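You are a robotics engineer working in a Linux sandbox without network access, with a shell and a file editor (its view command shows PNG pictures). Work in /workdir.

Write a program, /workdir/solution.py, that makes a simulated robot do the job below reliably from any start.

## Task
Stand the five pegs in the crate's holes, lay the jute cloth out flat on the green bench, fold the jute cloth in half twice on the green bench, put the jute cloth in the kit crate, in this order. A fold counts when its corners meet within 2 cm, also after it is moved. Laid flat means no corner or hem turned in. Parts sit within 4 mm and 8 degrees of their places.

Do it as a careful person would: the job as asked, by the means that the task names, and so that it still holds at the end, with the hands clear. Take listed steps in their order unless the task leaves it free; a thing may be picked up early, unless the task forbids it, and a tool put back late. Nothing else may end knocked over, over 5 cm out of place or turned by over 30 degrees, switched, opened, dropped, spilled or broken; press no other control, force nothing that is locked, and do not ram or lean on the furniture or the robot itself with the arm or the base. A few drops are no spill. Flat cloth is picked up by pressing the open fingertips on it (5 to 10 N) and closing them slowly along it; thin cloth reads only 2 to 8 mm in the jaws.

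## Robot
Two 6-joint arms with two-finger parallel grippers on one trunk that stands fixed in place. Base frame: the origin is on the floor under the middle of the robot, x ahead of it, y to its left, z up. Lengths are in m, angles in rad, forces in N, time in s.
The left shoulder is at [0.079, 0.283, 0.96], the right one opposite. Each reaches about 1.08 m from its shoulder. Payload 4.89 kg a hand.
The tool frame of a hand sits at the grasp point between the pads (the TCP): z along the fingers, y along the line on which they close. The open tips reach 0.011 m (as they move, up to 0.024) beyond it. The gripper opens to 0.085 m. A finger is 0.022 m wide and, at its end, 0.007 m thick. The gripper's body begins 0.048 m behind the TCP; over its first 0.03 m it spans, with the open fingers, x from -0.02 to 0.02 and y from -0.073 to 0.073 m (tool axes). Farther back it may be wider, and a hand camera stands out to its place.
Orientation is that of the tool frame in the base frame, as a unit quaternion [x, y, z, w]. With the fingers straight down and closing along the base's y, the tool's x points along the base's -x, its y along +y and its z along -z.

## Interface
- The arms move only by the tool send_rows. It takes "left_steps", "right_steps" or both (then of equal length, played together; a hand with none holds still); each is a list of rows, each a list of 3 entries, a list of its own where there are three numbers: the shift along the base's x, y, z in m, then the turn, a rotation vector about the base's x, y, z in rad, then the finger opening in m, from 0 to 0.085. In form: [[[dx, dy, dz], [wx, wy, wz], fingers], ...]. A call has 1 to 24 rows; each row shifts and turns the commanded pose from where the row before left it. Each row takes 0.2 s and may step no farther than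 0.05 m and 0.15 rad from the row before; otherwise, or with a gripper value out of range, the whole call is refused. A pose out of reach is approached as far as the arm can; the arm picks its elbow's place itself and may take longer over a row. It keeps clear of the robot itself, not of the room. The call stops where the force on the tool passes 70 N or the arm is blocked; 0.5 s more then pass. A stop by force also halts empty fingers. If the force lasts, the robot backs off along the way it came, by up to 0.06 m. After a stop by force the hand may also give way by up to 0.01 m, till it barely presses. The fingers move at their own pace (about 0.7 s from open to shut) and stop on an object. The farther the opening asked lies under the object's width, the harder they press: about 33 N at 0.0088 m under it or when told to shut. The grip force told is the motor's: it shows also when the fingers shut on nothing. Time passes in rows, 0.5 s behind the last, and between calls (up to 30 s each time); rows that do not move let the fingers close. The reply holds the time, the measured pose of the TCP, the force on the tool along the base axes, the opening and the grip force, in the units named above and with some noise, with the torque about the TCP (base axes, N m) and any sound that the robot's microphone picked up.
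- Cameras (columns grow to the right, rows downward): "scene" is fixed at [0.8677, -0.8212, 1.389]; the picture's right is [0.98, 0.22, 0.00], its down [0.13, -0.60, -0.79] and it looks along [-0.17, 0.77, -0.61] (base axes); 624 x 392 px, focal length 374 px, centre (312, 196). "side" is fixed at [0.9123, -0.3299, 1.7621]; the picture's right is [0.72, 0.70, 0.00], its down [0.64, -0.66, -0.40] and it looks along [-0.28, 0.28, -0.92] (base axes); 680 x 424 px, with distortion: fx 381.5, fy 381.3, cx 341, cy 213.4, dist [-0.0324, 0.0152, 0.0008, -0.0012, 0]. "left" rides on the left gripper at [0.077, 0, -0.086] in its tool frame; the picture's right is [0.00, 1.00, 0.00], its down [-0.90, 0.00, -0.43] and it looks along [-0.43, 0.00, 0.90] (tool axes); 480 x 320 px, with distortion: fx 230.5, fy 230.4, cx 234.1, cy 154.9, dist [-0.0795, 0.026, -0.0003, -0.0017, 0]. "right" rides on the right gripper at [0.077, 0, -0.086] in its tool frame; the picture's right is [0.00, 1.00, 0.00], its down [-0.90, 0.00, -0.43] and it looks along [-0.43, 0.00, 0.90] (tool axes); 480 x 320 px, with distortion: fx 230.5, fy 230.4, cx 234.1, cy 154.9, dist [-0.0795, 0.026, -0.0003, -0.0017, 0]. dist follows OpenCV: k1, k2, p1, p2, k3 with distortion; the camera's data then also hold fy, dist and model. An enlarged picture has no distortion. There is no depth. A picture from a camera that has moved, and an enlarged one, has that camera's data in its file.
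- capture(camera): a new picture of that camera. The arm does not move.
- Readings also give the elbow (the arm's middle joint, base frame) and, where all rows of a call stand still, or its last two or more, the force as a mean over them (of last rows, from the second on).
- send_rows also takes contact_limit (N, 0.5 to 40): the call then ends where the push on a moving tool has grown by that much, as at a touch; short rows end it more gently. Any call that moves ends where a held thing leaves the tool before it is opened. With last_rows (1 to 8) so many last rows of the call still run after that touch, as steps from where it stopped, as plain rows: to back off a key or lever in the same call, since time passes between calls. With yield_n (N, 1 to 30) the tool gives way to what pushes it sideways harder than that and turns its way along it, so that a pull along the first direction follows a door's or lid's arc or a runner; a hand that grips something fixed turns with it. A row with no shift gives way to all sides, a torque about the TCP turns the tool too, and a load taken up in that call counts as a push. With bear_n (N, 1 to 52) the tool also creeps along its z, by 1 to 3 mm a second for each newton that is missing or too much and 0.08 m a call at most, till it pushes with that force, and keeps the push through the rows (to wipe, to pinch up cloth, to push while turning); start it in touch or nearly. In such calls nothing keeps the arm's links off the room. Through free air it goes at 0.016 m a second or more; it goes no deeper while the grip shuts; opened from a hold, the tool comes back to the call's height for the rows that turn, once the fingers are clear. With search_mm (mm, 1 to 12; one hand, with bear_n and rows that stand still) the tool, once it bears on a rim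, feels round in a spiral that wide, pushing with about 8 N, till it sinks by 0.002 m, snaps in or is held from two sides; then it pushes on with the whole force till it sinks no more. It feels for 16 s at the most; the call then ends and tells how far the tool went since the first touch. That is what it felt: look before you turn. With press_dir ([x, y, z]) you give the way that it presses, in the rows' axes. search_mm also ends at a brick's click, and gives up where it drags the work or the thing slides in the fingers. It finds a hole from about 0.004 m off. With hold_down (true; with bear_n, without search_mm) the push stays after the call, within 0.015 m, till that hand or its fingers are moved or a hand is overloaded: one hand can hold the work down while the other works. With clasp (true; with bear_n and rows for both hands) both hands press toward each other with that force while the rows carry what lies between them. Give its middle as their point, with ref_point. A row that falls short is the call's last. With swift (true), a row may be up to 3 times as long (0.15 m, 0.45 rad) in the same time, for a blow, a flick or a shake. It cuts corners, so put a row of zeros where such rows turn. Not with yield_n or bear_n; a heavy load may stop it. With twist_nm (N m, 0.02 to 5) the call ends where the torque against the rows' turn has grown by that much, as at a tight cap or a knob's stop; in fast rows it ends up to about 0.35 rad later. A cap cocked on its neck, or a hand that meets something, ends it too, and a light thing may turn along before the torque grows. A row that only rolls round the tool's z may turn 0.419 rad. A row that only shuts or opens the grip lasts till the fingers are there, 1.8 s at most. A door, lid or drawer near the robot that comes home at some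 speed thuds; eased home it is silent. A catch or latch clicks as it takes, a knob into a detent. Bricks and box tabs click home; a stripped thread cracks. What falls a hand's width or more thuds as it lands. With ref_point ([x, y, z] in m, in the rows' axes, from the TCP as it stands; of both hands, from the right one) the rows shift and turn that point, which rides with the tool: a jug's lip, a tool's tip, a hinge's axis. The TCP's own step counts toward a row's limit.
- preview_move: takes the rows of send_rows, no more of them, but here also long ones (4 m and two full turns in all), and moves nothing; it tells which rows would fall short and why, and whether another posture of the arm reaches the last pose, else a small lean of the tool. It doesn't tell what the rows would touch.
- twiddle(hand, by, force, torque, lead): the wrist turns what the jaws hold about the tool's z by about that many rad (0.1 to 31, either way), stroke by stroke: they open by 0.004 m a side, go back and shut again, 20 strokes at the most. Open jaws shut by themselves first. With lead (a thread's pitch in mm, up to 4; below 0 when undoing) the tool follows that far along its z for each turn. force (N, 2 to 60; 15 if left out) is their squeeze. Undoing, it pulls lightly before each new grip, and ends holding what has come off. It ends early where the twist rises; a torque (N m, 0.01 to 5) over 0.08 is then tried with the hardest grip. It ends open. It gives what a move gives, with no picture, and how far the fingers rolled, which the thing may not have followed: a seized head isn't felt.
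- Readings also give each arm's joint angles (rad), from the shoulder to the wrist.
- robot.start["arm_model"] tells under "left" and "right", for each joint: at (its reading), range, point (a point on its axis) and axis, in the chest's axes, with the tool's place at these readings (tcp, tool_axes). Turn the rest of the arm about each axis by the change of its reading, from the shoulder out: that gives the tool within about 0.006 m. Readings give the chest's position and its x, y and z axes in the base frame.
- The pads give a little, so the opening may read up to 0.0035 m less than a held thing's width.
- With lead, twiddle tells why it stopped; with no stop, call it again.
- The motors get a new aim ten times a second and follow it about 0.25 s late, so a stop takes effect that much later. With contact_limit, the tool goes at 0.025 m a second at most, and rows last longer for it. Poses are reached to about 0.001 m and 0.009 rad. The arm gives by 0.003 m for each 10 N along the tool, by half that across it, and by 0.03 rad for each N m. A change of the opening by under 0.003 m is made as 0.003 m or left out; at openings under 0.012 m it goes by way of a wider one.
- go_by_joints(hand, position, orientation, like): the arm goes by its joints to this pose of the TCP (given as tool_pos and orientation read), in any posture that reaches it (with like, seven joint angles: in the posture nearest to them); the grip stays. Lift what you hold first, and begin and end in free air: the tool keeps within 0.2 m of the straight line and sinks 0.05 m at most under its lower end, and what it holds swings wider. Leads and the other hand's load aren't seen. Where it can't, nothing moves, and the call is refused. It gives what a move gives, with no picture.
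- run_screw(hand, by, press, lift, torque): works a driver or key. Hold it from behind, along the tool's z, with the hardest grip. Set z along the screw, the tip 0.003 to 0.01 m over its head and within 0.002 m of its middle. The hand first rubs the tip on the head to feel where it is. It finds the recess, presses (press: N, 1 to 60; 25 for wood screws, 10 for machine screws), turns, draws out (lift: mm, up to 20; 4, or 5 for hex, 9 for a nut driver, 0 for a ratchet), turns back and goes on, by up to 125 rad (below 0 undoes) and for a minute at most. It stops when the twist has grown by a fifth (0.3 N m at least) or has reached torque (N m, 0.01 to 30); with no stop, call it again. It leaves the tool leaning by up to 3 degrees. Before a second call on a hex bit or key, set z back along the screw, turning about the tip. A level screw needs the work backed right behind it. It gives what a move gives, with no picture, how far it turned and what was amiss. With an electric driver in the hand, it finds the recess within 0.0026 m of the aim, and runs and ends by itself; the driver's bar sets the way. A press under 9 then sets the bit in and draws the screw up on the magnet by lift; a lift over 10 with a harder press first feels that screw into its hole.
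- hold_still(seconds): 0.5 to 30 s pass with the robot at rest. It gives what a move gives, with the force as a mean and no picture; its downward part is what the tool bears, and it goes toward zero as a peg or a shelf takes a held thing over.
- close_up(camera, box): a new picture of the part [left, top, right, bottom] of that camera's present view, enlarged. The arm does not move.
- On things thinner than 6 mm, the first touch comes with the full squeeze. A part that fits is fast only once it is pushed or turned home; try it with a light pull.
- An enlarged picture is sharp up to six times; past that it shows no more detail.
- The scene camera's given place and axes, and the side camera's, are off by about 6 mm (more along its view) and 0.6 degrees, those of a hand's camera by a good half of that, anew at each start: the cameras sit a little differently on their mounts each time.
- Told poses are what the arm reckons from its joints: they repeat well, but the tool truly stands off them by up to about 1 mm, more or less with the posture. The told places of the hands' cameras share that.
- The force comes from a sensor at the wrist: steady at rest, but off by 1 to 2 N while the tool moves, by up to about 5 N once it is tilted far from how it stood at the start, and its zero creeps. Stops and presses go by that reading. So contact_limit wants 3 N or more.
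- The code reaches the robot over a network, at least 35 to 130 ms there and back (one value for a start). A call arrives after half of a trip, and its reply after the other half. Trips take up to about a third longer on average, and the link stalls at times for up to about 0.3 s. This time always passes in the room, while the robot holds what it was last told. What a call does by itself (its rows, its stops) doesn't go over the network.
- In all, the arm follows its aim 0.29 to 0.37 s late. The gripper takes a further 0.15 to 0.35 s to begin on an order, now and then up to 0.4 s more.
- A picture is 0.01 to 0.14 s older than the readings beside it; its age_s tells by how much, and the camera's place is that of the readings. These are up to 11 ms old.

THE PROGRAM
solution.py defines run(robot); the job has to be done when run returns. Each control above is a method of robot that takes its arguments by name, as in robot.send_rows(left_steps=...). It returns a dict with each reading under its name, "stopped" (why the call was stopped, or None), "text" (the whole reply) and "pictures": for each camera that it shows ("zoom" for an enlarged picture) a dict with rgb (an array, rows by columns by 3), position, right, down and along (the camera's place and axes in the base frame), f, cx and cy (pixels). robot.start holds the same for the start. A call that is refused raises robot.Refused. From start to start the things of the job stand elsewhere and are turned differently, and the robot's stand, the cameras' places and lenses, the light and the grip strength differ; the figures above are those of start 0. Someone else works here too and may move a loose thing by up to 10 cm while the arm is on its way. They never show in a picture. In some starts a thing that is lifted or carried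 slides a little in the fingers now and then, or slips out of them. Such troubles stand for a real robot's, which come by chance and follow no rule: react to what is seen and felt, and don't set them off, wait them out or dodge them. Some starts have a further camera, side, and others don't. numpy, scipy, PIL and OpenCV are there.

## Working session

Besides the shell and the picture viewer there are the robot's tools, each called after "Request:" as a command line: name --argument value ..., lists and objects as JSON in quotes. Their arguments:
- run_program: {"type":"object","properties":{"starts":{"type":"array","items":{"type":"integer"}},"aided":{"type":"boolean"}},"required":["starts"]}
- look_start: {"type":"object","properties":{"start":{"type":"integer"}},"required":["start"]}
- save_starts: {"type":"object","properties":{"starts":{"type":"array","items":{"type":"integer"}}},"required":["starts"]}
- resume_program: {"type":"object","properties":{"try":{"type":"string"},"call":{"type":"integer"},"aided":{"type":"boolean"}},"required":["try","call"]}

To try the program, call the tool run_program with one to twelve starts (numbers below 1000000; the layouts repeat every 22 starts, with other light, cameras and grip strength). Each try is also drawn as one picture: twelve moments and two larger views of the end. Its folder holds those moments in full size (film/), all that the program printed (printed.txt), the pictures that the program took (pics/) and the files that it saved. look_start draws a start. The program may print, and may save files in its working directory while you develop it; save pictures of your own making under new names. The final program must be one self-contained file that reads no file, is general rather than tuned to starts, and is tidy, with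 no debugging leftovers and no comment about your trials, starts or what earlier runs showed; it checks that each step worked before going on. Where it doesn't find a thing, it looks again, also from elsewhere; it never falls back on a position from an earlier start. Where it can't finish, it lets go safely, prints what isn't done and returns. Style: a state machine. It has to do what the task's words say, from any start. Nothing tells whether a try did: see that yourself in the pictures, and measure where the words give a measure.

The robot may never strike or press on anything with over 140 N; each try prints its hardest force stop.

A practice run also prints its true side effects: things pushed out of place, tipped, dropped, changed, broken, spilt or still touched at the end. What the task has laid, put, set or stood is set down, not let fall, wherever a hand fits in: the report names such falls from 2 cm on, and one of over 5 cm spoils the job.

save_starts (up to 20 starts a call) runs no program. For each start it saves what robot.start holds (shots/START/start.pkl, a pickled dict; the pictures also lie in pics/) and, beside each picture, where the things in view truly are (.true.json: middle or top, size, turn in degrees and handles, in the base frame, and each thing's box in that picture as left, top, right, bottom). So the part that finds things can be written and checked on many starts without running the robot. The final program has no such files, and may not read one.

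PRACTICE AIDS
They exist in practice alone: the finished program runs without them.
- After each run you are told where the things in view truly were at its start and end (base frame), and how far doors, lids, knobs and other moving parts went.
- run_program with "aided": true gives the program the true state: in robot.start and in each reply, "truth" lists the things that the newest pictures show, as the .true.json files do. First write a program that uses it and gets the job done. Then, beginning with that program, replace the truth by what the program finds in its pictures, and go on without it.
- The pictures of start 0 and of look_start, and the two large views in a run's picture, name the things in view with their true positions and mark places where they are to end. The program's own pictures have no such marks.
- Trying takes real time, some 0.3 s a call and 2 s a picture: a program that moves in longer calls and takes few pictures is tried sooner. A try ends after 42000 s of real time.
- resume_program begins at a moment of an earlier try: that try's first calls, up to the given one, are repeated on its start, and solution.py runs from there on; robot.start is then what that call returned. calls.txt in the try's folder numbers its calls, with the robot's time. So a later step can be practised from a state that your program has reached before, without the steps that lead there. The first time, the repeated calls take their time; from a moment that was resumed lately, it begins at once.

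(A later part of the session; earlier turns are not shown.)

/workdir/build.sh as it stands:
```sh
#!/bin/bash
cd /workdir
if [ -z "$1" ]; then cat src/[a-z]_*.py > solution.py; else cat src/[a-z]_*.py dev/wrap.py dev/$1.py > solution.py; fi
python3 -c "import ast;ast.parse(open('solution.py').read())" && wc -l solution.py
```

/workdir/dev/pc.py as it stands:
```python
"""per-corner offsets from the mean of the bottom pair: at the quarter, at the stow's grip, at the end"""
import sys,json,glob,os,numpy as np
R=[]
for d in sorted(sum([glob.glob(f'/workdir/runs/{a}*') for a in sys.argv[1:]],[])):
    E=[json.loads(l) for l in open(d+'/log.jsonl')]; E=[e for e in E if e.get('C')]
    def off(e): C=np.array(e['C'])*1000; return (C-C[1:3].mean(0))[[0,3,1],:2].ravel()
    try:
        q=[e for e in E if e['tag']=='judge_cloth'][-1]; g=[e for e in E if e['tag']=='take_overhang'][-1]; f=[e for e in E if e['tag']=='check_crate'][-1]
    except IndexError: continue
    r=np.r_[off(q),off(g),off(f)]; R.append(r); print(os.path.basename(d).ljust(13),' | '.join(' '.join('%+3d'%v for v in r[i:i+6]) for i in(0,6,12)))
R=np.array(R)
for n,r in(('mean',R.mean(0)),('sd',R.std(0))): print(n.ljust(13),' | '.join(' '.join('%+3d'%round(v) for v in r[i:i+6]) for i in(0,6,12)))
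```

```bash
cd /workdir && cat src/f_cloth.py src/g_run.py
```

```text
    # ---- cloth

    def wooden_things(self):
        return self.crate, block_under(self.drawn)

    def lane(self):
        """The y of the middle of the cloth's place between crate and block."""
        crate, block = self.wooden_things()
        least, most = crate.left + CLOTH_WIDTH / 2 + 0.05, block.right - CLOTH_WIDTH / 2 - 0.025
        return np.clip(-0.01, least, most) if least < most else (least + most) / 2

    def see_cloth(self, height=0.27):
        """Looks at the cloth with a hand over each of its sides, or over its middle once it is small."""
        arms = self.arms
        middle = np.array([self.front + 0.25, self.lane(), self.top + 0.002 + 0.002 * max(self.folds, 0)])
        sides = {"right": -CLOTH_WIDTH / 4} if self.folds == 2 else {"left": 0.17, "right": -0.17}
        arms.move(**self.resting() | {hand: arms.reaching(hand, middle + (-0.17, y, height), lean(upright(0), X, -0.15),
                                                          FULL_GAP) for hand, y in sides.items()})
        self.cloth = find_cloth([arms.look(hand) for hand in sides], level_grid(middle, 0.33, 0.42), self.wooden_things())
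        return near_hem(self.cloth)

    def judge_cloth(self):
        """Measures the cloth and goes on with what its shape calls for."""
        self.see_cloth()
        lengths, widths, missing = measure_cloth(self.cloth)
        overhanging = self.cloth[:, 0].min() < self.front + 0.002
        for folds, (length, width) in enumerate(CLOTH_SHAPES[:self.folds + 1]):
            slack = 0.02 if folds else 0.015
            if np.allclose(widths, width, atol=slack) and lengths.max() < length + slack:
                if overhanging and lengths.min() > length - 0.09:
                    self.folds = folds
                    return self.draw_onto_bench
                if lengths.min() > length - slack and missing < slack * 0.7:
                    self.folds, self.done = folds, 2 + folds
                    return (self.fold_once, self.fold_twice, self.stow)[folds]
        self.folds, self.done = -1, 1
        return self.spread

    def slide(self, strokes, rots, gap=0.0):
        """Presses the fingertips on the cloth and takes it along; strokes holds each hand's start and end."""
        arms = self.arms
        poses = {hand: by_tips(at(strokes[hand][0], self.top + 0.009), rots[hand], gap) for hand in strokes}
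        arms.follow({hand: [shifted(pose, 0.05 * Z), pose] for hand, pose in poses.items()}, (0.045, 0.02))
        arms.follow({hand: [Pose()] * PRESS_ROWS + [Pose(arms.pos(hand) + at(end - start, 0)), Pose()]
                     for hand, (start, end) in strokes.items()}, 0.015, bear_n=6)
        arms.follow({hand: [Pose(arms.pos(hand) + 0.05 * Z)] for hand in strokes}, 0.02)

    def draw_onto_bench(self):
        arms, far = self.arms, far_corners(self.cloth)
        shift = X * max(self.front + 0.015 + CLOTH_SHAPES[self.folds][0] - min(end[0] for end in far.values()), 0.01)
        if self.folds == 2:
            spot = at((self.front + 0.12, self.cloth[:, 1].mean() - 0.02), self.top)
            self.slide({"right": (spot, spot + shift)}, {"right": upright(0)}, FULL_GAP)
            return self.judge_cloth
        spots = {hand: at(far[hand] - (0.04, SIDE[hand] * 0.03, 0), self.top) for hand in HANDS}
        while not all(arms.reaches(hand, by_tips(spots[hand] + shift + 0.04 * Z, edgewise(SIDE[hand], pitch)))
                      for hand, pitch in (("left", 0.75), ("right", 0.5))):
            spots = {hand: spot - 0.01 * X for hand, spot in spots.items()}
        rots = {hand: arms.reaching(hand, spots[hand] + shift + 0.04 * Z, edgewise(SIDE[hand], 0.3)).rot for hand in HANDS}
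        self.slide({hand: (spot, spot + shift) for hand, spot in spots.items()}, rots)
        return self.judge_cloth

    def overhang_hem(self):
        """Slides the near hem over the bench's edge, square and in the lane; returns its corners."""
        hem = near_hem(self.cloth)
        for _ in range(3):
            width = distance(*hem.values())
            if abs(width - CLOTH_WIDTH) > 0.035:
                raise Setback("the cloth's near hem does not lie free")
            across = unit(hem["left"] - hem["right"])
            inward = np.cross(across, Z) * (OVERHANG + 0.016)
            self.slide({hand: (hem[hand] + inward - SIDE[hand] * 0.023 * across,
                               at((self.front + 0.016, self.lane() + SIDE[hand] * (width / 2 - 0.023)), self.top))
                        for hand in HANDS},
                       {hand: lean(edgewise(SIDE[hand]), SIDE[hand] * Y, 0.1) for hand in HANDS})
            hem = self.see_cloth(0.2)
            if all(0.012 < self.front - end[0] < OVERHANG + 0.009 for end in hem.values()):
                return hem
        raise Setback("the cloth does not slide over the bench's edge")

    def take_overhang(self, ys, sides=SIDE):
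        """Brings a finger up under the overhanging cloth and closes the other one down on it."""
        def jaw(hand, x, z, gap):
            rot = edgewise(sides[hand], EDGE_PITCH)
            lower_tip = np.array([self.front + x, ys[hand], self.top + z])
            return by_tips(lower_tip + gap / 2 * np.array([np.cos(EDGE_PITCH), 0, np.sin(EDGE_PITCH)]), rot, gap)

        way = ((-0.045, 0.03), (-0.045, -0.035), (-0.01, -0.034), (-0.003, -0.02), (-0.003, -0.003))
        self.arms.follow({hand: [jaw(hand, x, z, CLOSING[0]) for x, z in way] for hand in ys},
                         (0.045, 0.025, 0.015, 0.012, 0.012))
        self.arms.follow({hand: [jaw(hand, *way[-1], was)._replace(gap=gap) for was, gap in zip(CLOSING, CLOSING[1:])]
                          for hand in ys})
        for hand in ys:
            self.arms.confirm_grip(hand, 0.0007, 0.012)

    def take_hem(self):
        """Takes the near hem by its corners and hangs the cloth with its lower end over the front edge."""
        hem = self.overhang_hem()
        ys = {hand: hem[hand][1] - SIDE[hand] * HEM_INSET for hand in HANDS}
        self.take_overhang(ys)
        self.carry(ys, [(0, 0.05, EDGE_PITCH - 0.1)], 0.025)
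        self.carry(ys, [(0.1, 0.28, 0.45), (0.11, 0.45, 0.05), (-0.05, 0.45, 0), (-0.05, 0.37, 0), (0.05, 0.33, 0)])
        return hem, ys

    def carry(self, ys, way, step=0.045):
        """Moves the held hem; way lists its distance from the front edge, its height and the least pitch."""
        self.arms.follow({hand: [self.arms.reaching(hand, (self.front + x, ys[hand], self.top + z),
                                                    edgewise(SIDE[hand], pitch)) for x, z, pitch in way]
                          for hand in HANDS}, step)

    def spread(self):
        """Drags the hanging cloth over the front edge and lays it down toward the back of the bench."""
        arms = self.arms
        _, ys = self.take_hem()
        end = CLOTH_LENGTH - 0.014
        while not all(arms.reaches(hand, by_tips(np.array([self.front + end + 0.015, ys[hand], self.top + 0.04]),
                                                 edgewise(SIDE[hand], 0.6))) for hand in HANDS):
            end -= 0.005
        self.carry(ys, [(end - 0.08, 0.08, 0.3), (end, 0.028, 0.5)], (0.045, 0.025))
        arms.follow({hand: [Pose(gap=0.03)] for hand in HANDS})
        self.carry(ys, [(end + 0.03, 0.06, 0.5), (end - 0.1, 0.2, 0.3)], (0.02, 0.045))
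        self.folds = 0
        return self.judge_cloth

    def fold_once(self):
        """Lays the lower half of the hanging cloth on the bench and brings the held hem back onto the free one."""
        arms = self.arms
        hem, ys = self.take_hem()
        self.carry(ys, [(0.3, 0.22, 0.3), (0.27, 0.15, 0.2), (0.13, 0.1, 0.25), (0.13, 0.1, 0.25)],
                   (0.035, 0.03, 0.03, 0.03))
        free = {}
        for hand in HANDS:
            points = level_grid(np.array([self.front + 0.02, hem[hand][1], self.top + 0.002]), 0.08, 0.06)
            free[hand] = corner(find_cloth([arms.look(hand)], points, self.wooden_things()), -X, SIDE[hand] * Y)
        self.lay_hem(hem, free)
        self.folds = 1
        return self.judge_cloth

    def lay_hem(self, taken, places):
        """Lays the held corners, which were taken where taken says, on those places and lets go."""
        arms, paths = self.arms, {}
        across = unit(places["left"] - places["right"])
        inward = np.cross(across, Z)
        for hand in HANDS:
            spot = places[hand] + inward * (self.front + 0.006 - taken[hand][0]) - SIDE[hand] * HEM_INSET * across
            rot = upright(heading(inward) + SIDE[hand] * np.pi / 2)
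            paths[hand] = [by_tips(at(spot + inward * x, self.top + z), lean(rot, inward, pitch))
                           for x, z, pitch in ((0.02, 0.04, 0.6), (0, 0.018, 0.8))]
        arms.follow(paths, (0.03, 0.02))
        arms.follow({hand: [Pose(gap=0.015), Pose(arms.pos(hand) + (-0.035, 0, 0.01)),
                            Pose(arms.pos(hand) + (-0.05, 0, 0.14))] for hand in HANDS}, (0.02, 0.02, 0.045))

    def lay_again(self):
        """Hangs the once folded cloth from its four corners and lays it down afresh."""
        self.see_cloth()
        hem, ys = self.take_hem()
        self.carry(ys, [(0.26, 0.26, 0.2), (0.25, 0.2, 0.2), (0.13, 0.1, 0.25)], (0.035, 0.02, 0.03))
        self.lay_hem(hem, {hand: hem[hand] + 0.045 * X for hand in HANDS})
        return self.judge_cloth

    def take_side(self, near, far):
        """Raises the near corners in the right hand so that a finger of the left one can go in under the cloth's side."""
        def jaw(y, z, gap=CLOSING[0]):
            rot = lean(upright(0), -Y, SIDE_PITCH)
            return by_tips(far + (-SIDE_GRIP, y, z) - rot.apply(Y) * gap / 2, rot, gap)

        arms, last = self.arms, (-0.046, 0.024)
        arms.follow({"right": [rolled(near + (0.003, -0.003, 0.04), 0.08, 1.25),
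                               rolled(near + (0.03, -0.05, 0.11), 0.3, 1.6)], "left": [Pose(), jaw(0.03, 0.12)]}, 0.025)
        arms.follow({"left": [jaw(0.005, 0.016), jaw(-0.008, 0.006), jaw(-0.026, 0.006), Pose()]},
                    (0.03, 0.015, 0.015, 0.015))
        arms.follow({"right": [rolled(near + (0.003, -0.025, 0.06), 0.18, 1.35), Pose()], "left": [jaw(*last), Pose()]},
                    0.02)
        arms.follow({"left": [jaw(*last, was)._replace(gap=gap) for was, gap in zip(CLOSING, CLOSING[1:])]})
        arms.confirm_grip("left", 0.0007, 0.012)

    def fold_twice(self):
        """Lays the left half on the right one; the right hand holds its two near corners and rolls over with them."""
        arms = self.arms
        hem = self.overhang_hem()
        far = {hand: at(end, self.top) for hand, end in far_corners(self.cloth).items()}
        arms.move(left=Pose(far["left"] + (0, 0.06, 0.22), upright(0), CLOSING[0]))
        self.take_overhang({"right": hem["left"][1] - HEM_INSET}, {"right": 1})
        start = {"right": at(arms.tips("right"), self.top), "left": far["left"] - (SIDE_GRIP, SIDE_DEPTH, 0)}
        end = {"right": start["right"] + hem["right"] - hem["left"] + 2 * HEM_INSET * Y + SPRING_BACK,
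               "left": far["right"] + (-SIDE_GRIP, SIDE_DEPTH, 0)}

        def far_hand(tips, pitch, gap=None):
            return arms.reaching("left", tips, lean(upright(0), -Y, pitch), gap, arms.outward("left", end["left"]))

        paths = {hand: [] for hand in HANDS}
        for part, height, roll, pitch in FOLD_ARC:
            spot = {hand: start[hand] + part * (end[hand] - start[hand]) for hand in HANDS}
            paths["right"].append(rolled(spot["right"] + height * Z, roll, pitch))
            paths["left"].append(far_hand(spot["left"] + (0.008 + 0.85 * height) * Z, SIDE_PITCH - 0.6 * part))
        home = {"right": rolled(start["right"] + (0.035, 0, 0.018), 0, 0.8),
                "left": far_hand(start["left"] + 0.02 * Z, SIDE_PITCH)}
        self.way_back = {hand: [shifted(home[hand], 0.025 * Z), home[hand]] for hand in HANDS}
        self.take_side(start["right"], far["left"])
        self.way_back = {hand: paths[hand][::-1] + self.way_back[hand] for hand in HANDS}
        arms.follow(paths, 0.03)
        self.way_back = {}
        arms.follow({"left": [Pose(gap=0.04)]})
        arms.follow({"left": [far_hand(end["left"] + (0, -0.02, 0.022), -0.1, 0.04),
                              far_hand(end["left"] + (0, -0.034, 0.04), 0, 0.04)]}, 0.012)
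        near, clear = arms.pos("right"), arms.pos("left") + (-0.02, 0.05, 0.1)
        arms.follow({"right": [Pose(gap=0.015), Pose(near + (-0.04, 0, 0.012)), Pose(near + (-0.05, 0, 0.12))],
                     "left": [Pose(), Pose(clear), Pose()]}, (0.02, 0.02, 0.045))
        arms.move(left=Pose(clear + 0.3 * Y, pitched(X, 0.5)))
        self.folds = 2
        return self.judge_cloth

    def stow(self):
        """Takes the folded cloth where its four corners meet, hangs it, and lays it down across the crate."""
        arms = self.arms
        for _ in range(3):
            near = corner(self.cloth, -X, -Y)
            spot = near + (0.05, 0.06, 0)
            self.slide({"right": (spot, at((self.front + 0.025, spot[1]), self.top))}, {"right": upright(0)}, FULL_GAP)
            self.see_cloth(0.2)
            near = corner(self.cloth, -X, -Y)
            if self.front - near[0] > 0.014:
                break
        else:
            raise Setback("the cloth does not slide over the bench's edge")
        self.empty_crate = self.read_crate()
        arms.move(right=Pose(near + (-0.03, 0, 0.2), edgewise(1, 0.6)))
        self.take_overhang({"right": near[1] + 0.018}, {"right": 1})
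        crate, grip = self.crate, at(arms.tips("right"), self.top)
        size, held = np.array([CLOTH_LENGTH, CLOTH_WIDTH, 0]) / 2, at(grip - near, 0)
        turn = Rotation.from_euler("z", heading(crate.along))
        length, out = np.linalg.norm(size - held), unit(size - held)
        end, lay = crate.floor + turn.apply(held - size / 2 + 0.02 * X), turn.apply(out)

        def poses(origin, way, stations, turn=Rotation.identity()):
            return [arms.reaching("right", origin + way * along + Z * up, turn * edgewise(1, pitch))
                    for along, up, pitch in stations]

        lift = poses(grip, out, ((0, 0.04, 1.06), (0.1, 0.18, 0.52), (0.17, length + 0.03, 0.25),
                                 (0.2, length + 0.07, 0.25)))
        lower = poses(end, lay, ((length + 0.012, length + 0.06, 0.25), (length + 0.012, length + 0.015, 0.25),
                                 (length - 0.03, length - 0.025, 0.25), (0.09, 0.11, 0.25), (0.018, 0.04, 0.15),
                                 (-0.002, 0.009, 0.15)), turn)
        arms.follow({"right": lift + lower[:1]}, (0.02, 0.035, 0.035, 0.035, 0.03))
        arms.follow({"right": lower[1:]}, (0.02, 0.02, 0.03, 0.02, 0.02))
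        arms.follow({"right": [Pose(gap=0.035), Pose(arms.pos("right") + 0.05 * Z), Pose(arms.pos("right") + 0.18 * Z)]},
                    (0.02, 0.02, 0.045))
        return self.check_crate

    def check_crate(self):
        """The job is done when the cloth lies within the crate's walls and the pegs still stand."""
        view, crate = self.read_crate(), self.crate
        inside = newly_covered(self.empty_crate, view, level_grid(crate.floor, 0.135, 0.11))
        around = level_grid(crate.middle, 0.2, 0.16)
        outside = morph(is_brown(view.colours(around)) & ~crate.covers(around, 0.012), cv2.MORPH_OPEN, 4)
        if inside < 0.6 * np.prod(CLOTH_SHAPES[2]) or outside.sum() > 500:
            raise Setback("the cloth does not lie in the crate")
        self.done = 0 if self.free else len(STEPS)
        return None
    # ---- setbacks

    def resting(self):
        """Poses in which the hands are clear of everything and of each other."""
        return {hand: Pose(np.array([self.front + 0.08, self.crate.left + 0.2 + SIDE[hand] * 0.35, self.top + 0.28]),
                           upright(0), FULL_GAP) for hand in HANDS}

    def withdraw(self, hands):
        """Opens those hands, draws them back along their fingers, and rests them."""
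        arms = self.arms
        arms.follow({hand: [Pose(gap=max(arms.asked[hand], 0.04))] for hand in hands})
        arms.follow({hand: [Pose(arms.pos(hand) - 0.04 * arms.rot(hand).apply(Z) + 0.015 * Z)] for hand in hands}, 0.02)
        arms.follow({hand: [Pose(at(arms.pos(hand), max(arms.pos(hand)[2], self.top + 0.2)))] for hand in hands}, 0.03)
        for hand in sorted(hands, key=lambda hand: distance(arms.pos(hand), self.resting()[hand].pos)):
            arms.move(**{hand: self.resting()[hand]})

    def secure_peg(self):
        """Rests the empty hands and lifts a peg that is still held; returns the hand that has it."""
        arms = self.arms
        holder = next((hand for hand in ("right", "left") if hand in arms.loaded and arms.holds(hand)), None)
        arms.loaded &= {holder}
        self.withdraw([hand for hand in HANDS if hand != holder])
        if holder:
            arms.move(0.02, **{holder: Pose(at(arms.pos(holder), self.top + 0.2))})
        return holder

    def recover_peg(self):
        """A peg that is still held gets two more tries and is then laid down."""
        holder = self.secure_peg()
        if holder is None:
            return self.choose_peg
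        self.fumbles += 1
        if self.fumbles > 2:
            self.fumbles = 0
            self.lay_peg(holder)
            return self.choose_peg
        if holder == "left":
            return self.pass_peg
        self.read_crate()
        return self.set_peg

    def recover_cloth(self):
        """Undoes a second fold that was cut short, or else lays down what is still held of the cloth."""
        arms = self.arms
        if self.way_back:
            way, self.way_back, arms.loaded = self.way_back, {}, set()
            passed = min(sum(pose.pos[1] > arms.pos(hand)[1] for pose in way[hand]) for hand in HANDS)
            arms.follow({hand: way[hand][-max(passed, 2):] for hand in HANDS}, 0.025)
            self.withdraw(HANDS)
            return self.lay_again
        holders = [hand for hand in arms.loaded if arms.holds(hand) and arms.tips(hand)[2] > self.top + 0.05]
        arms.loaded = set()
        if holders:
            arms.follow({hand: [arms.reaching(hand, (self.front + x, self.lane() + SIDE[hand] * 0.16, self.top + z),
                                              edgewise(SIDE[hand], 0.3)) for x, z in ((0.05, 0.33), (0.33, 0.03))]
                         for hand in holders}, 0.03)
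        self.withdraw(HANDS)
        return self.judge_cloth

    def recover(self):
        if self.front is None:
            return self.survey
        return self.recover_cloth if self.done else self.recover_peg

    def give_up(self):
        """Lays down what is held and takes the hands clear."""
        arms = self.arms
        if self.front is not None:
            with suppress(Setback, arms.robot.Refused):
                if self.done:
                    self.recover_cloth()
                elif self.secure_peg():
                    self.lay_peg(*arms.loaded)
            with suppress(Setback, arms.robot.Refused):
                self.withdraw(HANDS)

    # ---- the machine

    def run(self):
        state, visits, setbacks = self.survey, Counter(), 0
        while state:
            visits[state] += 1
            if visits[state] > MOST_VISITS or setbacks > MOST_SETBACKS:
                state = self.give_up
            try:
                state = state()
            except (Setback, self.arms.robot.Refused) as setback:
                print(f"{state.__name__}: {setback}")
                state, setbacks = self.recover(), setbacks + 1
        if self.done < len(STEPS):
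            print("Not done:", "; ".join(STEPS[self.done:]))


def run(robot):
    Job(robot).run()
```

```bash
cd /workdir && cat dev/wrap.py dev/r_all.py dev/cs.py && ./build.sh r_all
```

```text
# ======== dev wrapper
import json as _json
def log(**k):
    with open('log.jsonl','a') as f: f.write(_json.dumps(k,default=lambda o:np.round(o,4).tolist())+'\n')
class Spy:
    def __init__(s,r): s.r=r; s.start=r.start; s.Refused=r.Refused; s.truth=r.start.get('truth',[]); s.clock=r.start['clock']; s.n=0
    def __getattr__(s,name):
        def call(**k):
            rep=getattr(s.r,name)(**k); s.n+=1; s.truth=rep.get('truth',s.truth); s.clock=rep.get('clock',s.clock)
            if name=='send_rows':
                odd=[l for l in rep["text"].split("\n") if not l.startswith(("clock","left_","right_","chest","left joints","right joints","stops so far"))]
                odd=[o for o in odd if 'changed by as much' not in o]
                if 'bear_n' in k: log(tag='bear',t=s.clock,n=s.n,gaps=[rep[h+'_finger_gap'] for h in HANDS],f=[rep[h+'_ft_force'] for h in HANDS],p=[rep[h+'_tool_pos'] for h in HANDS])

                if odd: log(t=s.clock,n=s.n,odd=odd)
            return rep
        return call
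    def things(s,name): return [t for t in s.truth if t['name']==name]
def spied(robot):
    spy=Spy(robot); job=Job(spy); A=job.arms
    def truth():
        c=spy.things('jute cloth'); k=[t for t in spy.things('kit crate') if 'centre' in t]
        return dict(C=c[0]['own_corners'] if c else None,Q=c[0]['corners'] if c else None,open=c[0]['lies_open'] if c else None,crate=[*k[0]['centre'],k[0]['yaw']] if k else None,
                    pegs=[[*t['centre'],t['tilt']] for t in spy.things('ground peg')])
    def hook(name,extra=None):
        f=getattr(job,name)
        def g(*a,**k):
            try: r=f(*a,**k)
            except Setback as e:
                log(tag=name,t=spy.clock,n=spy.n,setback=str(e),gaps=[A.gap(h) for h in HANDS],**truth()); raise
            log(tag=name,t=spy.clock,n=spy.n,gaps=[A.gap(h) for h in HANDS],**truth(),**(extra(r,*a) if extra else {})); return r
        g.__name__=name; setattr(job,name,g)
    hook('survey',lambda r:dict(top=job.top,front=job.front,holes=job.crate.holes,cams={h:np.r_[c[0],c[1]] for h,c in A.cameras.items()}))
    hook('read_crate',lambda r:dict(holes=job.crate.holes,free=job.free))
    hook('take_peg',lambda r,h,p,g,w:dict(peg=p))
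    hook('measure_fallen',lambda r,h:dict(peg=r))
    hook('see_peg',lambda r,v,l=None:dict(peg=A.to_base('right',job.peg),level=l))
    hook('see_cloth',lambda r,*a:dict(near=r,far=far_corners(job.cloth),lane=round(job.lane(),3),area=len(job.cloth)))
    hook('judge_cloth',lambda r:dict(sizes=np.hstack(measure_cloth(job.cloth)),next=r.__name__))
    for n in ('choose_peg','draw_peg','pass_peg','set_peg','find_fallen','pick_fallen','lay_peg','recover_peg','recover_cloth','take_overhang','spread','fold_once','fold_twice','take_side','stow','check_crate','draw_onto_bench'): hook(n)
    return job,spy
def zoom(job,spy,p,half=0.13,cam='scene'):
    spy.__dict__.setdefault('sv',{})
    if cam not in spy.sv: spy.sv[cam]=View(spy.capture(camera=cam)['pictures'][cam])
    v=spy.sv[cam]; c=v.pixels(np.array(p)); r=half*v.focus[0]/distance(p,v.pos)
    spy.close_up(camera=cam,box=np.clip([c[0]-r,c[1]-r*0.7,c[0]+r,c[1]+r*0.7],0,v.rgb.shape[1::-1]*2).astype(int).tolist())
def mark(job,spy,name=''):
    c=spy.things('jute cloth')
    if c: log(tag='mark',t=spy.clock,n=spy.n,name=name,gaps=[job.arms.gap(h) for h in HANDS],C=c[0]['own_corners'],open=c[0]['lies_open'],f=[job.arms.reply[h+'_ft_force'] for h in HANDS],tips=[job.arms.tips(h) for h in HANDS])
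def run(robot):
    job,spy=spied(robot); A=job.arms
    def after(name,where,half):
        f=getattr(job,name)
        def g(*a,**k):
            try: return f(*a,**k)
            finally: zoom(job,spy,where(),half)
        g.__name__=name; setattr(job,name,g)

    after('fold_twice',lambda:(job.front+0.1,job.lane()-0.1,job.top),0.15)
    after('check_crate',lambda:job.crate.floor,0.15)
    job.run()
"""corner offsets per stage: pairs (3 from 0, 2 from 1), and for the quarter the near pair from the far pair"""
import sys,json,glob,os,numpy as np
from itertools import combinations
for d in sorted(sum([glob.glob(f'/workdir/runs/{a}*') for a in sys.argv[1:]],[])):
    out=[]
    for l in open(d+'/log.jsonl'):
        e=json.loads(l); t=e.get('tag')
        if e.get('setback'): out.append('!'+t)
        elif t in('judge_cloth','check_crate') and e.get('C'):
            C=np.array(e['C'])*1000; o=e['open']; sp=max(np.linalg.norm(a-b) for a,b in combinations(C,2))
            if t=='check_crate': out.append('END %d'%sp)
            elif sp<80: out.append('Q%d[%+d%+d]'%(sp,*((C[0]+C[3]-C[1]-C[2])/2)[:2])+'(%d %d %d %d %d)'%tuple(np.array(e['sizes'])*1000))
            elif np.linalg.norm(C[0]-C[3])<50: out.append('[%+d%+d|%+d%+d]'%(*(C[0]-C[3])[:2],*(C[1]-C[2])[:2]))
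            else: out.append(e['next'][:4])
            if t=='judge_cloth' and e['next'] in('spread','draw_onto_bench') and out[-1][0] in '[Q': out.append(e['next'][:4])
    print(os.path.basename(d),' '.join(out))
1256 solution.py
```

Request:
run_program --starts '[58,61,67,68,71,74,75,78,81,82,95,110]' --aided true

```text
start 58: the program ran to its end; ended at 425 s after 244 calls; force stops 0; side effects: none; picture: runs/072_start58/film.png
truly, at the start (base frame, m): ground peg middle [0.74, 0.243, 0.798], turned -95.0 degrees; ground peg middle [0.78, 0.288, 0.798], turned -95.0 degrees; ground peg middle [0.812, 0.237, 0.798], turned -95.0 degrees; ground peg middle [0.852, 0.282, 0.798], turned -95.0 degrees; ground peg middle [0.884, 0.231, 0.798], turned -95.0 degrees; jute cloth middle [0.746, -0.001, 0.743], its own corners [[0.603, 0.159, 0.741], [0.603, -0.185, 0.742], [0.635, -0.084, 0.742], [0.745, 0.069, 0.743]], 54% lying open; green bench top [0.86, -0.01, 0.74], turned -90.0 degrees; kit crate top [0.839, -0.37, 0.745], turned -90.0 degrees; peg block middle [0.816, 0.264, 0.757], turned -95.0 degrees; kit crate middle [0.82, -0.37, 0.76], turned -90.0 degrees
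truly, at the end (base frame, m): ground peg middle [0.676, -0.467, 0.798], turned 101.0 degrees; ground peg middle [0.674, -0.321, 0.798], turned 96.0 degrees; ground peg middle [0.676, -0.416, 0.798], turned 101.0 degrees; ground peg middle [0.674, -0.273, 0.798], turned 96.0 degrees; ground peg middle [0.674, -0.37, 0.798], turned 99.0 degrees; jute cloth middle [0.838, -0.367, 0.75], its own corners [[0.74, -0.462, 0.752], [0.734, -0.451, 0.746], [0.735, -0.448, 0.748], [0.741, -0.456, 0.747]], 26% lying open; green bench top [0.86, -0.01, 0.74], turned -90.0 degrees; kit crate top [0.837, -0.369, 0.745], turned -90.0 degrees; kit crate middle [0.818, -0.37, 0.76], turned -90.0 degrees; peg block middle [0.816, 0.264, 0.757], turned -95.0 degrees

start 61: the program ran to its end; ended at 417 s after 244 calls; force stops 0; side effects: none; picture: runs/072_start61/film.png
truly, at the start (base frame, m): ground peg middle [0.707, 0.3, 0.798], turned -76.0 degrees; ground peg middle [0.73, 0.355, 0.798], turned -76.0 degrees; ground peg middle [0.776, 0.317, 0.798], turned -76.0 degrees; ground peg middle [0.8, 0.373, 0.798], turned -76.0 degrees; ground peg middle [0.846, 0.335, 0.798], turned -76.0 degrees; jute cloth middle [0.798, 0.032, 0.743], its own corners [[0.654, 0.192, 0.741], [0.655, -0.152, 0.742], [0.686, -0.051, 0.742], [0.797, 0.102, 0.743]], 55% lying open; green bench top [0.86, 0.04, 0.74], turned -90.0 degrees; kit crate top [0.839, -0.32, 0.745], turned -90.0 degrees; kit crate middle [0.82, -0.32, 0.76], turned -90.0 degrees; peg block middle [0.771, 0.344, 0.757], turned -76.0 degrees
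truly, at the end (base frame, m): ground peg middle [0.677, -0.415, 0.798], turned 110.0 degrees; ground peg middle [0.677, -0.272, 0.798], turned 109.0 degrees; ground peg middle [0.677, -0.368, 0.798], turned 111.0 degrees; ground peg middle [0.677, -0.224, 0.798], turned 105.0 degrees; ground peg middle [0.677, -0.32, 0.798], turned 107.0 degrees; jute cloth middle [0.83, -0.313, 0.75], its own corners [[0.747, -0.414, 0.753], [0.736, -0.409, 0.746], [0.738, -0.407, 0.748], [0.745, -0.41, 0.748]], 25% lying open; green bench top [0.86, 0.04, 0.74], turned -90.0 degrees; kit crate top [0.838, -0.32, 0.745], turned -90.0 degrees; kit crate middle [0.818, -0.32, 0.76], turned -90.0 degrees; peg block middle [0.771, 0.344, 0.757], turned -76.0 degrees

start 67: the program ran to its end; ended at 444 s after 256 calls; force stops 0; side effects: none; picture: runs/072_start67/film.png
truly, at the start (base frame, m): ground peg middle [0.729, 0.13, 0.798], turned -68.0 degrees; ground peg middle [0.744, 0.188, 0.798], turned -68.0 degrees; ground peg middle [0.796, 0.157, 0.798], turned -68.0 degrees; ground peg middle [0.811, 0.215, 0.798], turned -68.0 degrees; ground peg middle [0.863, 0.184, 0.798], turned -68.0 degrees; jute cloth middle [0.834, -0.111, 0.743], its own corners [[0.655, 0.008, 0.741], [0.742, -0.325, 0.742], [0.747, -0.22, 0.742], [0.814, -0.041, 0.744]], 56% lying open; green bench top [0.91, -0.11, 0.74], turned -90.0 degrees; kit crate top [0.889, -0.47, 0.745], turned -90.0 degrees; peg block middle [0.787, 0.182, 0.757], turned -68.0 degrees
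truly, at the end (base frame, m): ground peg middle [0.729, -0.566, 0.798], turned 136.0 degrees; ground peg middle [0.729, -0.471, 0.798], turned 132.0 degrees; ground peg middle [0.729, -0.518, 0.798], turned 133.0 degrees; ground peg middle [0.729, -0.375, 0.798], turned 130.0 degrees; ground peg middle [0.729, -0.422, 0.798], turned 131.0 degrees; jute cloth middle [0.889, -0.471, 0.749], its own corners [[0.799, -0.563, 0.754], [0.789, -0.566, 0.746], [0.788, -0.564, 0.747], [0.798, -0.56, 0.749]], 27% lying open; green bench top [0.91, -0.11, 0.74], turned -90.0 degrees; kit crate top [0.89, -0.47, 0.745], turned -90.0 degrees; kit crate middle [0.871, -0.47, 0.76], turned -90.0 degrees; peg block middle [0.787, 0.182, 0.757], turned -68.0 degrees

start 68: the program ran to its end; ended at 421 s after 244 calls; force stops 0; side effects: none; picture: runs/072_start68/film.png
truly, at the start (base frame, m): ground peg middle [0.718, 0.284, 0.798], turned -72.0 degrees; ground peg middle [0.737, 0.34, 0.798], turned -72.0 degrees; ground peg middle [0.786, 0.306, 0.798], turned -72.0 degrees; ground peg middle [0.806, 0.363, 0.798], turned -72.0 degrees; ground peg middle [0.855, 0.328, 0.798], turned -72.0 degrees; jute cloth middle [0.778, -0.016, 0.744], its own corners [[0.634, 0.144, 0.741], [0.635, -0.2, 0.742], [0.666, -0.099, 0.742], [0.775, 0.054, 0.743]], 55% lying open; green bench top [0.86, -0.01, 0.74], turned -90.0 degrees; kit crate top [0.839, -0.37, 0.745], turned -90.0 degrees; peg block middle [0.779, 0.332, 0.757], turned -72.0 degrees; kit crate middle [0.82, -0.37, 0.76], turned -90.0 degrees
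truly, at the end (base frame, m): ground peg middle [0.678, -0.467, 0.798], turned 105.0 degrees; ground peg middle [0.678, -0.371, 0.798], turned 104.0 degrees; ground peg middle [0.678, -0.419, 0.798], turned 117.0 degrees; ground peg middle [0.678, -0.275, 0.798], turned 109.0 degrees; ground peg middle [0.676, -0.323, 0.798], turned 115.0 degrees; jute cloth middle [0.839, -0.371, 0.75], its own corners [[0.739, -0.458, 0.753], [0.734, -0.452, 0.746], [0.735, -0.452, 0.748], [0.737, -0.456, 0.748]], 25% lying open; green bench top [0.86, -0.01, 0.74], turned -90.0 degrees; kit crate top [0.839, -0.37, 0.745], turned -90.0 degrees; kit crate middle [0.819, -0.37, 0.76], turned -90.0 degrees; peg block middle [0.779, 0.332, 0.757], turned -72.0 degrees

start 71: the program ran to its end; ended at 422 s after 245 calls; force stops 0; side effects: none; picture: runs/072_start71/film.png
truly, at the start (base frame, m): ground peg middle [0.826, 0.277, 0.798], turned -58.0 degrees; ground peg middle [0.83, 0.336, 0.798], turned -58.0 degrees; ground peg middle [0.887, 0.315, 0.798], turned -58.0 degrees; ground peg middle [0.891, 0.375, 0.798], turned -58.0 degrees; ground peg middle [0.947, 0.354, 0.798], turned -58.0 degrees; jute cloth middle [0.862, -0.003, 0.744], its own corners [[0.682, 0.116, 0.741], [0.769, -0.217, 0.742], [0.774, -0.111, 0.742], [0.843, 0.064, 0.743]], 56% lying open; green bench top [0.86, -0.01, 0.74], turned -90.0 degrees; kit crate top [0.839, -0.37, 0.745], turned -90.0 degrees; kit crate middle [0.82, -0.37, 0.76], turned -90.0 degrees
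truly, at the end (base frame, m): ground peg middle [0.675, -0.467, 0.798], turned 133.0 degrees; ground peg middle [0.676, -0.417, 0.798], turned 130.0 degrees; ground peg middle [0.676, -0.372, 0.798], turned 131.0 degrees; ground peg middle [0.677, -0.322, 0.798], turned 127.0 degrees; ground peg middle [0.677, -0.274, 0.798], turned 127.0 degrees; jute cloth middle [0.835, -0.369, 0.75], its own corners [[0.741, -0.461, 0.753], [0.737, -0.458, 0.746], [0.736, -0.458, 0.748], [0.737, -0.458, 0.749]], 26% lying open; green bench top [0.86, -0.01, 0.74], turned -90.0 degrees; kit crate top [0.838, -0.37, 0.745], turned -90.0 degrees; kit crate middle [0.818, -0.37, 0.76], turned -90.0 degrees; peg block middle [0.874, 0.338, 0.757], turned -58.0 degrees

start 74: the program ran to its end; ended at 408 s after 244 calls; force stops 0; side effects: none; picture: runs/072_start74/film.png
truly, at the start (base frame, m): ground peg middle [0.704, 0.307, 0.798], turned -78.0 degrees; ground peg middle [0.729, 0.361, 0.798], turned -78.0 degrees; ground peg middle [0.774, 0.322, 0.798], turned -78.0 degrees; ground peg middle [0.799, 0.377, 0.798], turned -78.0 degrees; ground peg middle [0.844, 0.337, 0.798], turned -78.0 degrees; jute cloth middle [0.816, 0.126, 0.743], its own corners [[0.658, 0.272, 0.741], [0.693, -0.07, 0.742], [0.714, 0.032, 0.742], [0.806, 0.196, 0.743]], 55% lying open; green bench top [0.86, 0.09, 0.74], turned -90.0 degrees; kit crate top [0.839, -0.27, 0.745], turned -90.0 degrees; kit crate middle [0.82, -0.27, 0.76], turned -90.0 degrees; peg block middle [0.77, 0.348, 0.757], turned -78.0 degrees
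truly, at the end (base frame, m): ground peg middle [0.678, -0.366, 0.798], turned 105.0 degrees; ground peg middle [0.678, -0.221, 0.798], turned 107.0 degrees; ground peg middle [0.678, -0.317, 0.798], turned 106.0 degrees; ground peg middle [0.676, -0.173, 0.798], turned 105.0 degrees; ground peg middle [0.678, -0.269, 0.798], turned 105.0 degrees; jute cloth middle [0.838, -0.269, 0.75], its own corners [[0.741, -0.36, 0.753], [0.735, -0.356, 0.746], [0.737, -0.354, 0.748], [0.739, -0.351, 0.749]], 26% lying open; green bench top [0.86, 0.09, 0.74], turned -90.0 degrees; kit crate top [0.838, -0.269, 0.745], turned -90.0 degrees; kit crate middle [0.819, -0.269, 0.76], turned -90.0 degrees; peg block middle [0.765, 0.334, 0.757], turned -73.0 degrees

start 75: the program ran to its end; ended at 440 s after 244 calls; force stops 0; side effects: none; picture: runs/072_start75/film.png
truly, at the start (base frame, m): ground peg middle [0.807, 0.277, 0.798], turned -63.0 degrees; ground peg middle [0.818, 0.336, 0.798], turned -63.0 degrees; ground peg middle [0.872, 0.309, 0.798], turned -63.0 degrees; ground peg middle [0.882, 0.368, 0.798], turned -63.0 degrees; ground peg middle [0.936, 0.341, 0.798], turned -63.0 degrees; jute cloth middle [0.826, 0.1, 0.744], its own corners [[0.692, 0.269, 0.742], [0.674, -0.075, 0.742], [0.71, 0.023, 0.742], [0.827, 0.17, 0.743]], 55% lying open; green bench top [0.86, 0.04, 0.74], turned -90.0 degrees; kit crate top [0.839, -0.32, 0.745], turned -90.0 degrees; peg block middle [0.861, 0.334, 0.757], turned -63.0 degrees; kit crate middle [0.82, -0.32, 0.76], turned -90.0 degrees
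truly, at the end (base frame, m): ground peg middle [0.676, -0.417, 0.798], turned 129.0 degrees; ground peg middle [0.674, -0.321, 0.798], turned 124.0 degrees; ground peg middle [0.676, -0.369, 0.798], turned 125.0 degrees; ground peg middle [0.676, -0.273, 0.798], turned 120.0 degrees; ground peg middle [0.676, -0.224, 0.798], turned 122.0 degrees; jute cloth middle [0.829, -0.318, 0.75], its own corners [[0.742, -0.416, 0.754], [0.733, -0.415, 0.746], [0.735, -0.414, 0.748], [0.741, -0.404, 0.749]], 25% lying open; green bench top [0.86, 0.04, 0.74], turned -90.0 degrees; kit crate top [0.836, -0.32, 0.745], turned -90.0 degrees; kit crate middle [0.817, -0.32, 0.76], turned -90.0 degrees; peg block middle [0.861, 0.334, 0.757], turned -63.0 degrees

start 78: the program ran to its end; ended at 411 s after 245 calls; force stops 0; side effects: none; picture: runs/072_start78/film.png
truly, at the start (base frame, m): ground peg middle [0.817, 0.242, 0.798], turned -97.0 degrees; ground peg middle [0.859, 0.285, 0.798], turned -97.0 degrees; ground peg middle [0.889, 0.233, 0.798], turned -97.0 degrees; ground peg middle [0.931, 0.276, 0.798], turned -97.0 degrees; ground peg middle [0.96, 0.224, 0.798], turned -97.0 degrees; jute cloth middle [0.861, -0.03, 0.743], its own corners [[0.694, 0.107, 0.741], [0.747, -0.233, 0.742], [0.763, -0.129, 0.742], [0.847, 0.04, 0.743]], 55% lying open; green bench top [0.86, -0.01, 0.74], turned -90.0 degrees; kit crate top [0.839, -0.37, 0.745], turned -90.0 degrees; kit crate middle [0.82, -0.37, 0.76], turned -90.0 degrees; peg block middle [0.894, 0.259, 0.757], turned -97.0 degrees
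truly, at the end (base frame, m): ground peg middle [0.679, -0.467, 0.798], turned 97.0 degrees; ground peg middle [0.678, -0.371, 0.798], turned 93.0 degrees; ground peg middle [0.679, -0.418, 0.798], turned 98.0 degrees; ground peg middle [0.678, -0.275, 0.798], turned 93.0 degrees; ground peg middle [0.677, -0.322, 0.798], turned 96.0 degrees; jute cloth middle [0.83, -0.365, 0.75], its own corners [[0.741, -0.465, 0.753], [0.737, -0.462, 0.746], [0.739, -0.461, 0.748], [0.741, -0.46, 0.749]], 26% lying open; green bench top [0.86, -0.01, 0.74], turned -90.0 degrees; kit crate top [0.839, -0.37, 0.745], turned -90.0 degrees; kit crate middle [0.82, -0.37, 0.76], turned -90.0 degrees; peg block middle [0.894, 0.259, 0.757], turned -97.0 degrees

start 81: the program ran to its end; ended at 408 s after 244 calls; force stops 0; side effects: none; picture: runs/072_start81/film.png
truly, at the start (base frame, m): ground peg middle [0.672, 0.214, 0.798], turned -54.0 degrees; ground peg middle [0.673, 0.274, 0.798], turned -54.0 degrees; ground peg middle [0.73, 0.256, 0.798], turned -54.0 degrees; ground peg middle [0.731, 0.316, 0.798], turned -54.0 degrees; ground peg middle [0.789, 0.298, 0.798], turned -54.0 degrees; jute cloth middle [0.811, 0.038, 0.744], its own corners [[0.633, 0.159, 0.741], [0.718, -0.175, 0.742], [0.724, -0.069, 0.742], [0.791, 0.107, 0.743]], 56% lying open; green bench top [0.86, -0.01, 0.74], turned -90.0 degrees; kit crate top [0.839, -0.37, 0.745], turned -90.0 degrees; peg block middle [0.716, 0.279, 0.757], turned -54.0 degrees; kit crate middle [0.82, -0.37, 0.76], turned -90.0 degrees
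truly, at the end (base frame, m): ground peg middle [0.677, -0.467, 0.798], turned 144.0 degrees; ground peg middle [0.676, -0.37, 0.798], turned 138.0 degrees; ground peg middle [0.677, -0.419, 0.798], turned 140.0 degrees; ground peg middle [0.676, -0.275, 0.798], turned 135.0 degrees; ground peg middle [0.676, -0.324, 0.798], turned 136.0 degrees; jute cloth middle [0.836, -0.371, 0.75], its own corners [[0.74, -0.46, 0.753], [0.735, -0.459, 0.746], [0.736, -0.457, 0.748], [0.739, -0.459, 0.749]], 26% lying open; green bench top [0.86, -0.01, 0.74], turned -90.0 degrees; kit crate top [0.837, -0.371, 0.745], turned -90.0 degrees; kit crate middle [0.818, -0.371, 0.76], turned -90.0 degrees; peg block middle [0.716, 0.279, 0.757], turned -54.0 degrees

start 82: the program ran to its end; ended at 414 s after 245 calls; force stops 0; side effects: none; picture: runs/072_start82/film.png
truly, at the start (base frame, m): ground peg middle [0.802, 0.238, 0.798], turned -88.0 degrees; ground peg middle [0.836, 0.287, 0.798], turned -88.0 degrees; ground peg middle [0.874, 0.241, 0.798], turned -88.0 degrees; ground peg middle [0.908, 0.29, 0.798], turned -88.0 degrees; ground peg middle [0.946, 0.244, 0.798], turned -88.0 degrees; jute cloth middle [0.839, -0.001, 0.743], its own corners [[0.734, 0.187, 0.741], [0.658, -0.149, 0.742], [0.712, -0.057, 0.742], [0.854, 0.068, 0.743]], 56% lying open; green bench top [0.86, -0.01, 0.74], turned -90.0 degrees; kit crate top [0.839, -0.37, 0.745], turned -90.0 degrees; peg block middle [0.875, 0.268, 0.757], turned -88.0 degrees; kit crate middle [0.82, -0.37, 0.76], turned -90.0 degrees
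truly, at the end (base frame, m): ground peg middle [0.677, -0.466, 0.798], turned 105.0 degrees; ground peg middle [0.677, -0.37, 0.798], turned 103.0 degrees; ground peg middle [0.677, -0.418, 0.798], turned 105.0 degrees; ground peg middle [0.676, -0.274, 0.798], turned 102.0 degrees; ground peg middle [0.675, -0.321, 0.798], turned 104.0 degrees; jute cloth middle [0.828, -0.367, 0.75], its own corners [[0.742, -0.468, 0.754], [0.731, -0.459, 0.746], [0.731, -0.459, 0.748], [0.74, -0.459, 0.75]], 26% lying open; green bench top [0.86, -0.01, 0.74], turned -90.0 degrees; kit crate top [0.838, -0.37, 0.745], turned -90.0 degrees; kit crate middle [0.818, -0.37, 0.76], turned -90.0 degrees; peg block middle [0.875, 0.268, 0.757], turned -88.0 degrees

start 95: the program ran to its end; ended at 411 s after 244 calls; force stops 0; side effects: none; picture: runs/072_start95/film.png
truly, at the start (base frame, m): ground peg middle [0.733, 0.233, 0.798], turned -69.0 degrees; ground peg middle [0.75, 0.291, 0.798], turned -69.0 degrees; ground peg middle [0.801, 0.259, 0.798], turned -69.0 degrees; ground peg middle [0.818, 0.316, 0.798], turned -69.0 degrees; ground peg middle [0.868, 0.284, 0.798], turned -69.0 degrees; jute cloth middle [0.833, -0.041, 0.744], its own corners [[0.707, 0.133, 0.741], [0.672, -0.209, 0.742], [0.713, -0.113, 0.742], [0.837, 0.03, 0.744]], 55% lying open; green bench top [0.86, -0.01, 0.74], turned -90.0 degrees; kit crate top [0.839, -0.37, 0.745], turned -90.0 degrees; peg block middle [0.793, 0.284, 0.757], turned -69.0 degrees; kit crate middle [0.82, -0.37, 0.76], turned -90.0 degrees
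truly, at the end (base frame, m): ground peg middle [0.674, -0.467, 0.798], turned 133.0 degrees; ground peg middle [0.674, -0.371, 0.798], turned 123.0 degrees; ground peg middle [0.675, -0.417, 0.798], turned 139.0 degrees; ground peg middle [0.674, -0.274, 0.798], turned 118.0 degrees; ground peg middle [0.674, -0.322, 0.798], turned 121.0 degrees; jute cloth middle [0.835, -0.369, 0.749], its own corners [[0.74, -0.46, 0.753], [0.736, -0.461, 0.746], [0.738, -0.462, 0.747], [0.74, -0.456, 0.749]], 26% lying open; green bench top [0.86, -0.01, 0.74], turned -90.0 degrees; kit crate top [0.837, -0.371, 0.745], turned -90.0 degrees; kit crate middle [0.817, -0.371, 0.76], turned -90.0 degrees; peg block middle [0.793, 0.284, 0.757], turned -69.0 degrees

start 110: the program ran to its end; ended at 402 s after 244 calls; force stops 0; side effects: none; picture: runs/072_start110/film.png
truly, at the start (base frame, m): ground peg middle [0.67, 0.26, 0.798], turned -82.0 degrees; ground peg middle [0.699, 0.313, 0.798], turned -82.0 degrees; ground peg middle [0.741, 0.27, 0.798], turned -82.0 degrees; ground peg middle [0.77, 0.323, 0.798], turned -82.0 degrees; ground peg middle [0.812, 0.28, 0.798], turned -82.0 degrees; jute cloth middle [0.791, -0.028, 0.743], its own corners [[0.688, 0.161, 0.741], [0.61, -0.175, 0.742], [0.663, -0.083, 0.742], [0.806, 0.04, 0.743]], 56% lying open; green bench top [0.86, -0.01, 0.74], turned -90.0 degrees; kit crate top [0.839, -0.37, 0.745], turned -90.0 degrees
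truly, at the end (base frame, m): ground peg middle [0.676, -0.466, 0.798], turned 111.0 degrees; ground peg middle [0.678, -0.322, 0.798], turned 108.0 degrees; ground peg middle [0.675, -0.418, 0.798], turned 109.0 degrees; ground peg middle [0.677, -0.273, 0.798], turned 105.0 degrees; ground peg middle [0.678, -0.37, 0.798], turned 107.0 degrees; jute cloth middle [0.838, -0.371, 0.75], its own corners [[0.742, -0.461, 0.754], [0.737, -0.459, 0.746], [0.737, -0.459, 0.748], [0.741, -0.458, 0.749]], 26% lying open; green bench top [0.86, -0.01, 0.74], turned -90.0 degrees; kit crate top [0.839, -0.37, 0.745], turned -90.0 degrees; kit crate middle [0.819, -0.37, 0.76], turned -90.0 degrees; peg block middle [0.739, 0.297, 0.757], turned -82.0 degrees
```

```bash
cd /workdir && python3 dev/cs.py 072 && echo && python3 dev/cs.py 067 && echo && python3 dev/pc.py 072; cat runs/072_*/printed.txt
```

```text
072_start110 spre fold [-3+0|+3+0] Q10[+0+1](225 215 170 181 5) draw Q6[+1+1](228 218 171 181 4) END 9
072_start58 spre fold [-4+2|+1-1] Q15[+1+2](226 211 168 176 6) draw Q12[+1+1](228 214 170 176 7) END 15
072_start61 spre fold [-4+1|+0+0] Q11[+1+0](226 213 168 175 6) draw Q6[+2+0](228 217 171 175 6) END 13
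072_start67 spre draw draw fold [-3-2|+5-3] Q15[+4+5](225 212 166 182 6) draw Q10[+6+4](228 221 168 182 6) END 13
072_start68 spre fold [+1+2|+3+0] Q17[-1+3](224 212 168 179 5) draw Q11[+1+2](226 217 170 181 5) END 10
072_start71 spre fold [-2+2|+3-1] Q11[-1+1](226 213 173 177 6) draw Q7[+0+0](227 217 174 177 5) END 8
072_start74 spre fold [-1+1|+3-1] Q18[+2+6](225 213 166 176 4) draw Q14[+3+6](227 217 165 177 5) END 10
072_start75 spre fold [-2+3|+0+1] Q14[+4+6](225 213 166 177 7) draw Q12[+5+6](227 219 168 177 4) END 13
072_start78 spre fold [-2+2|+1+0] Q11[+0+3](224 213 168 176 6) draw Q7[+1+2](225 215 170 177 5) END 8
072_start81 spre fold [-2-1|+3-2] Q9[+1+0](224 211 170 180 5) draw Q6[+2+0](226 218 172 180 5) END 8
072_start82 spre fold [-2+1|+2+0] Q11[+4+0](226 212 167 179 7) draw Q8[+5+0](227 217 169 180 6) END 16
072_start95 spre fold [-3+1|+3-1] Q9[+0+5](225 214 170 177 7) draw Q8[+1+5](226 218 170 178 5) END 8

067_start101 spre fold [-3+0|+2-2] Q11[-2-1](225 214 170 182 6) draw Q10[-1-1](227 217 173 182 5) END 11
067_start106 spre fold [+0+4|+2+0] Q10[-2+4](224 213 168 180 8) draw Q8[-2+3](226 218 170 180 8) END 9
067_start107 spre fold [-3+1|+2-2] Q11[+1-3](226 212 170 179 6) draw Q9[+2-3](227 216 173 179 6) END 14
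067_start108 spre fold [-2+1|+4-1] Q11[-3-4](227 212 170 183 9) draw Q10[-2-5](228 218 174 184 6) END 11
067_start110 spre fold [-2+1|+3-1] Q15[+1-7](226 212 175 185 7) draw Q14[+1-7](231 215 179 185 5) END 17
067_start58 spre fold [-2+2|+2+0] Q13[-5-5](224 216 173 185 10) draw Q11[-4-5](227 218 176 185 7) END 11
067_start71 spre fold [+0+2|+3+0] Q12[-5-4](228 215 173 180 11) draw Q11[-5-4](229 221 174 182 11) END 9
067_start91 spre fold [+0+3|+2-1] Q12[-5-4](226 215 172 181 8) draw Q10[-4-4](227 220 175 182 7) END 11
067_start92 spre fold [+1+4|+0-2] Q10[-2+0](224 215 171 178 8) draw Q9[-2+0](226 218 173 178 8) END 9
067_start95 spre fold [-4+3|+1+0] Q13[+0+5](225 214 166 181 6) draw Q11[+1+5](226 216 168 181 6) END 18
067_start98 spre fold [-1+2|+3-2] Q13[+0+5](226 212 166 178 7) draw Q11[+0+4](229 217 168 179 7) END 14
067_start99 spre fold [-5+1|+0-1] Q15[+1+3](224 212 169 178 7) draw Q15[+2+3](228 217 170 179 7) END 15

072_start110   +0  -1  +2  +3  +2  +0 |  -1  -2  +0  +2  +2  +0 |  +5  -2  +4  +1  +0  +0
072_start58    +0  -4  +3  +7  +0  +0 |  +0 -13  +2  -5  +0  +0 |  +5 -12  +6  -6  +0  -1
072_start61    +1  -2  +4  +3  +0  +0 |  -1  -3  +3  +2  +0  +0 | +10  -6  +8  -2  -1  -1
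072_start67    +5  +3  +7  +6  +2  -2 |  +3  +1  +6  +5  +2  -1 | +10  +2  +9  +5  +0  -1
072_start68    +1  -3  +0  +7  +1  +0 |  +0  -8  +0  -5  +2  +0 |  +4  -6  +2  -4  +0  +0
072_start71    +0  -2  +0  +3  +1  +0 |  -1  -2  -1  +1  +2  +0 |  +4  -3  +0  +0  +0  +0
072_start74    +4  +0  +3 +12  +1  +0 |  +1  -5  +1  +7  +1  +0 |  +5  -5  +3  +4  -1  -1
072_start75    +4  +1  +6 +10  +0  +0 |  +3  +0  +5 +10  +0  +0 |  +8  -1  +7 +10  -1  +0
072_start78    +0  +0  +3  +4  +0  +0 |  -2  -3  +2  +3  +1  +0 |  +3  -3  +3  +1  -1  +0
072_start81    +1  -1  +2  +1  +1  +0 |  +0  -3  +2  +0  +2  -1 |  +4  -2  +3  -1  +0  -1
072_start82    +5  -4  +5  +3  +0  +0 |  +4  -7  +3  +1  +1  +0 | +11  -9  +9  +0  +0  +0
072_start95    +0  +3  +2  +8  +1  +0 |  -1  +0  +0  +6  +1  +0 |  +3  +1  +3  +5  -1  +0
mean           +2  -1  +3  +6  +1  +0 |  +0  -4  +2  +2  +1  +0 |  +6  -4  +5  +1  +0  +0
sd             +2  +2  +2  +3  +1  +1 |  +2  +4  +2  +4  +1  +1 |  +3  +4  +3  +4  +1  +1
```

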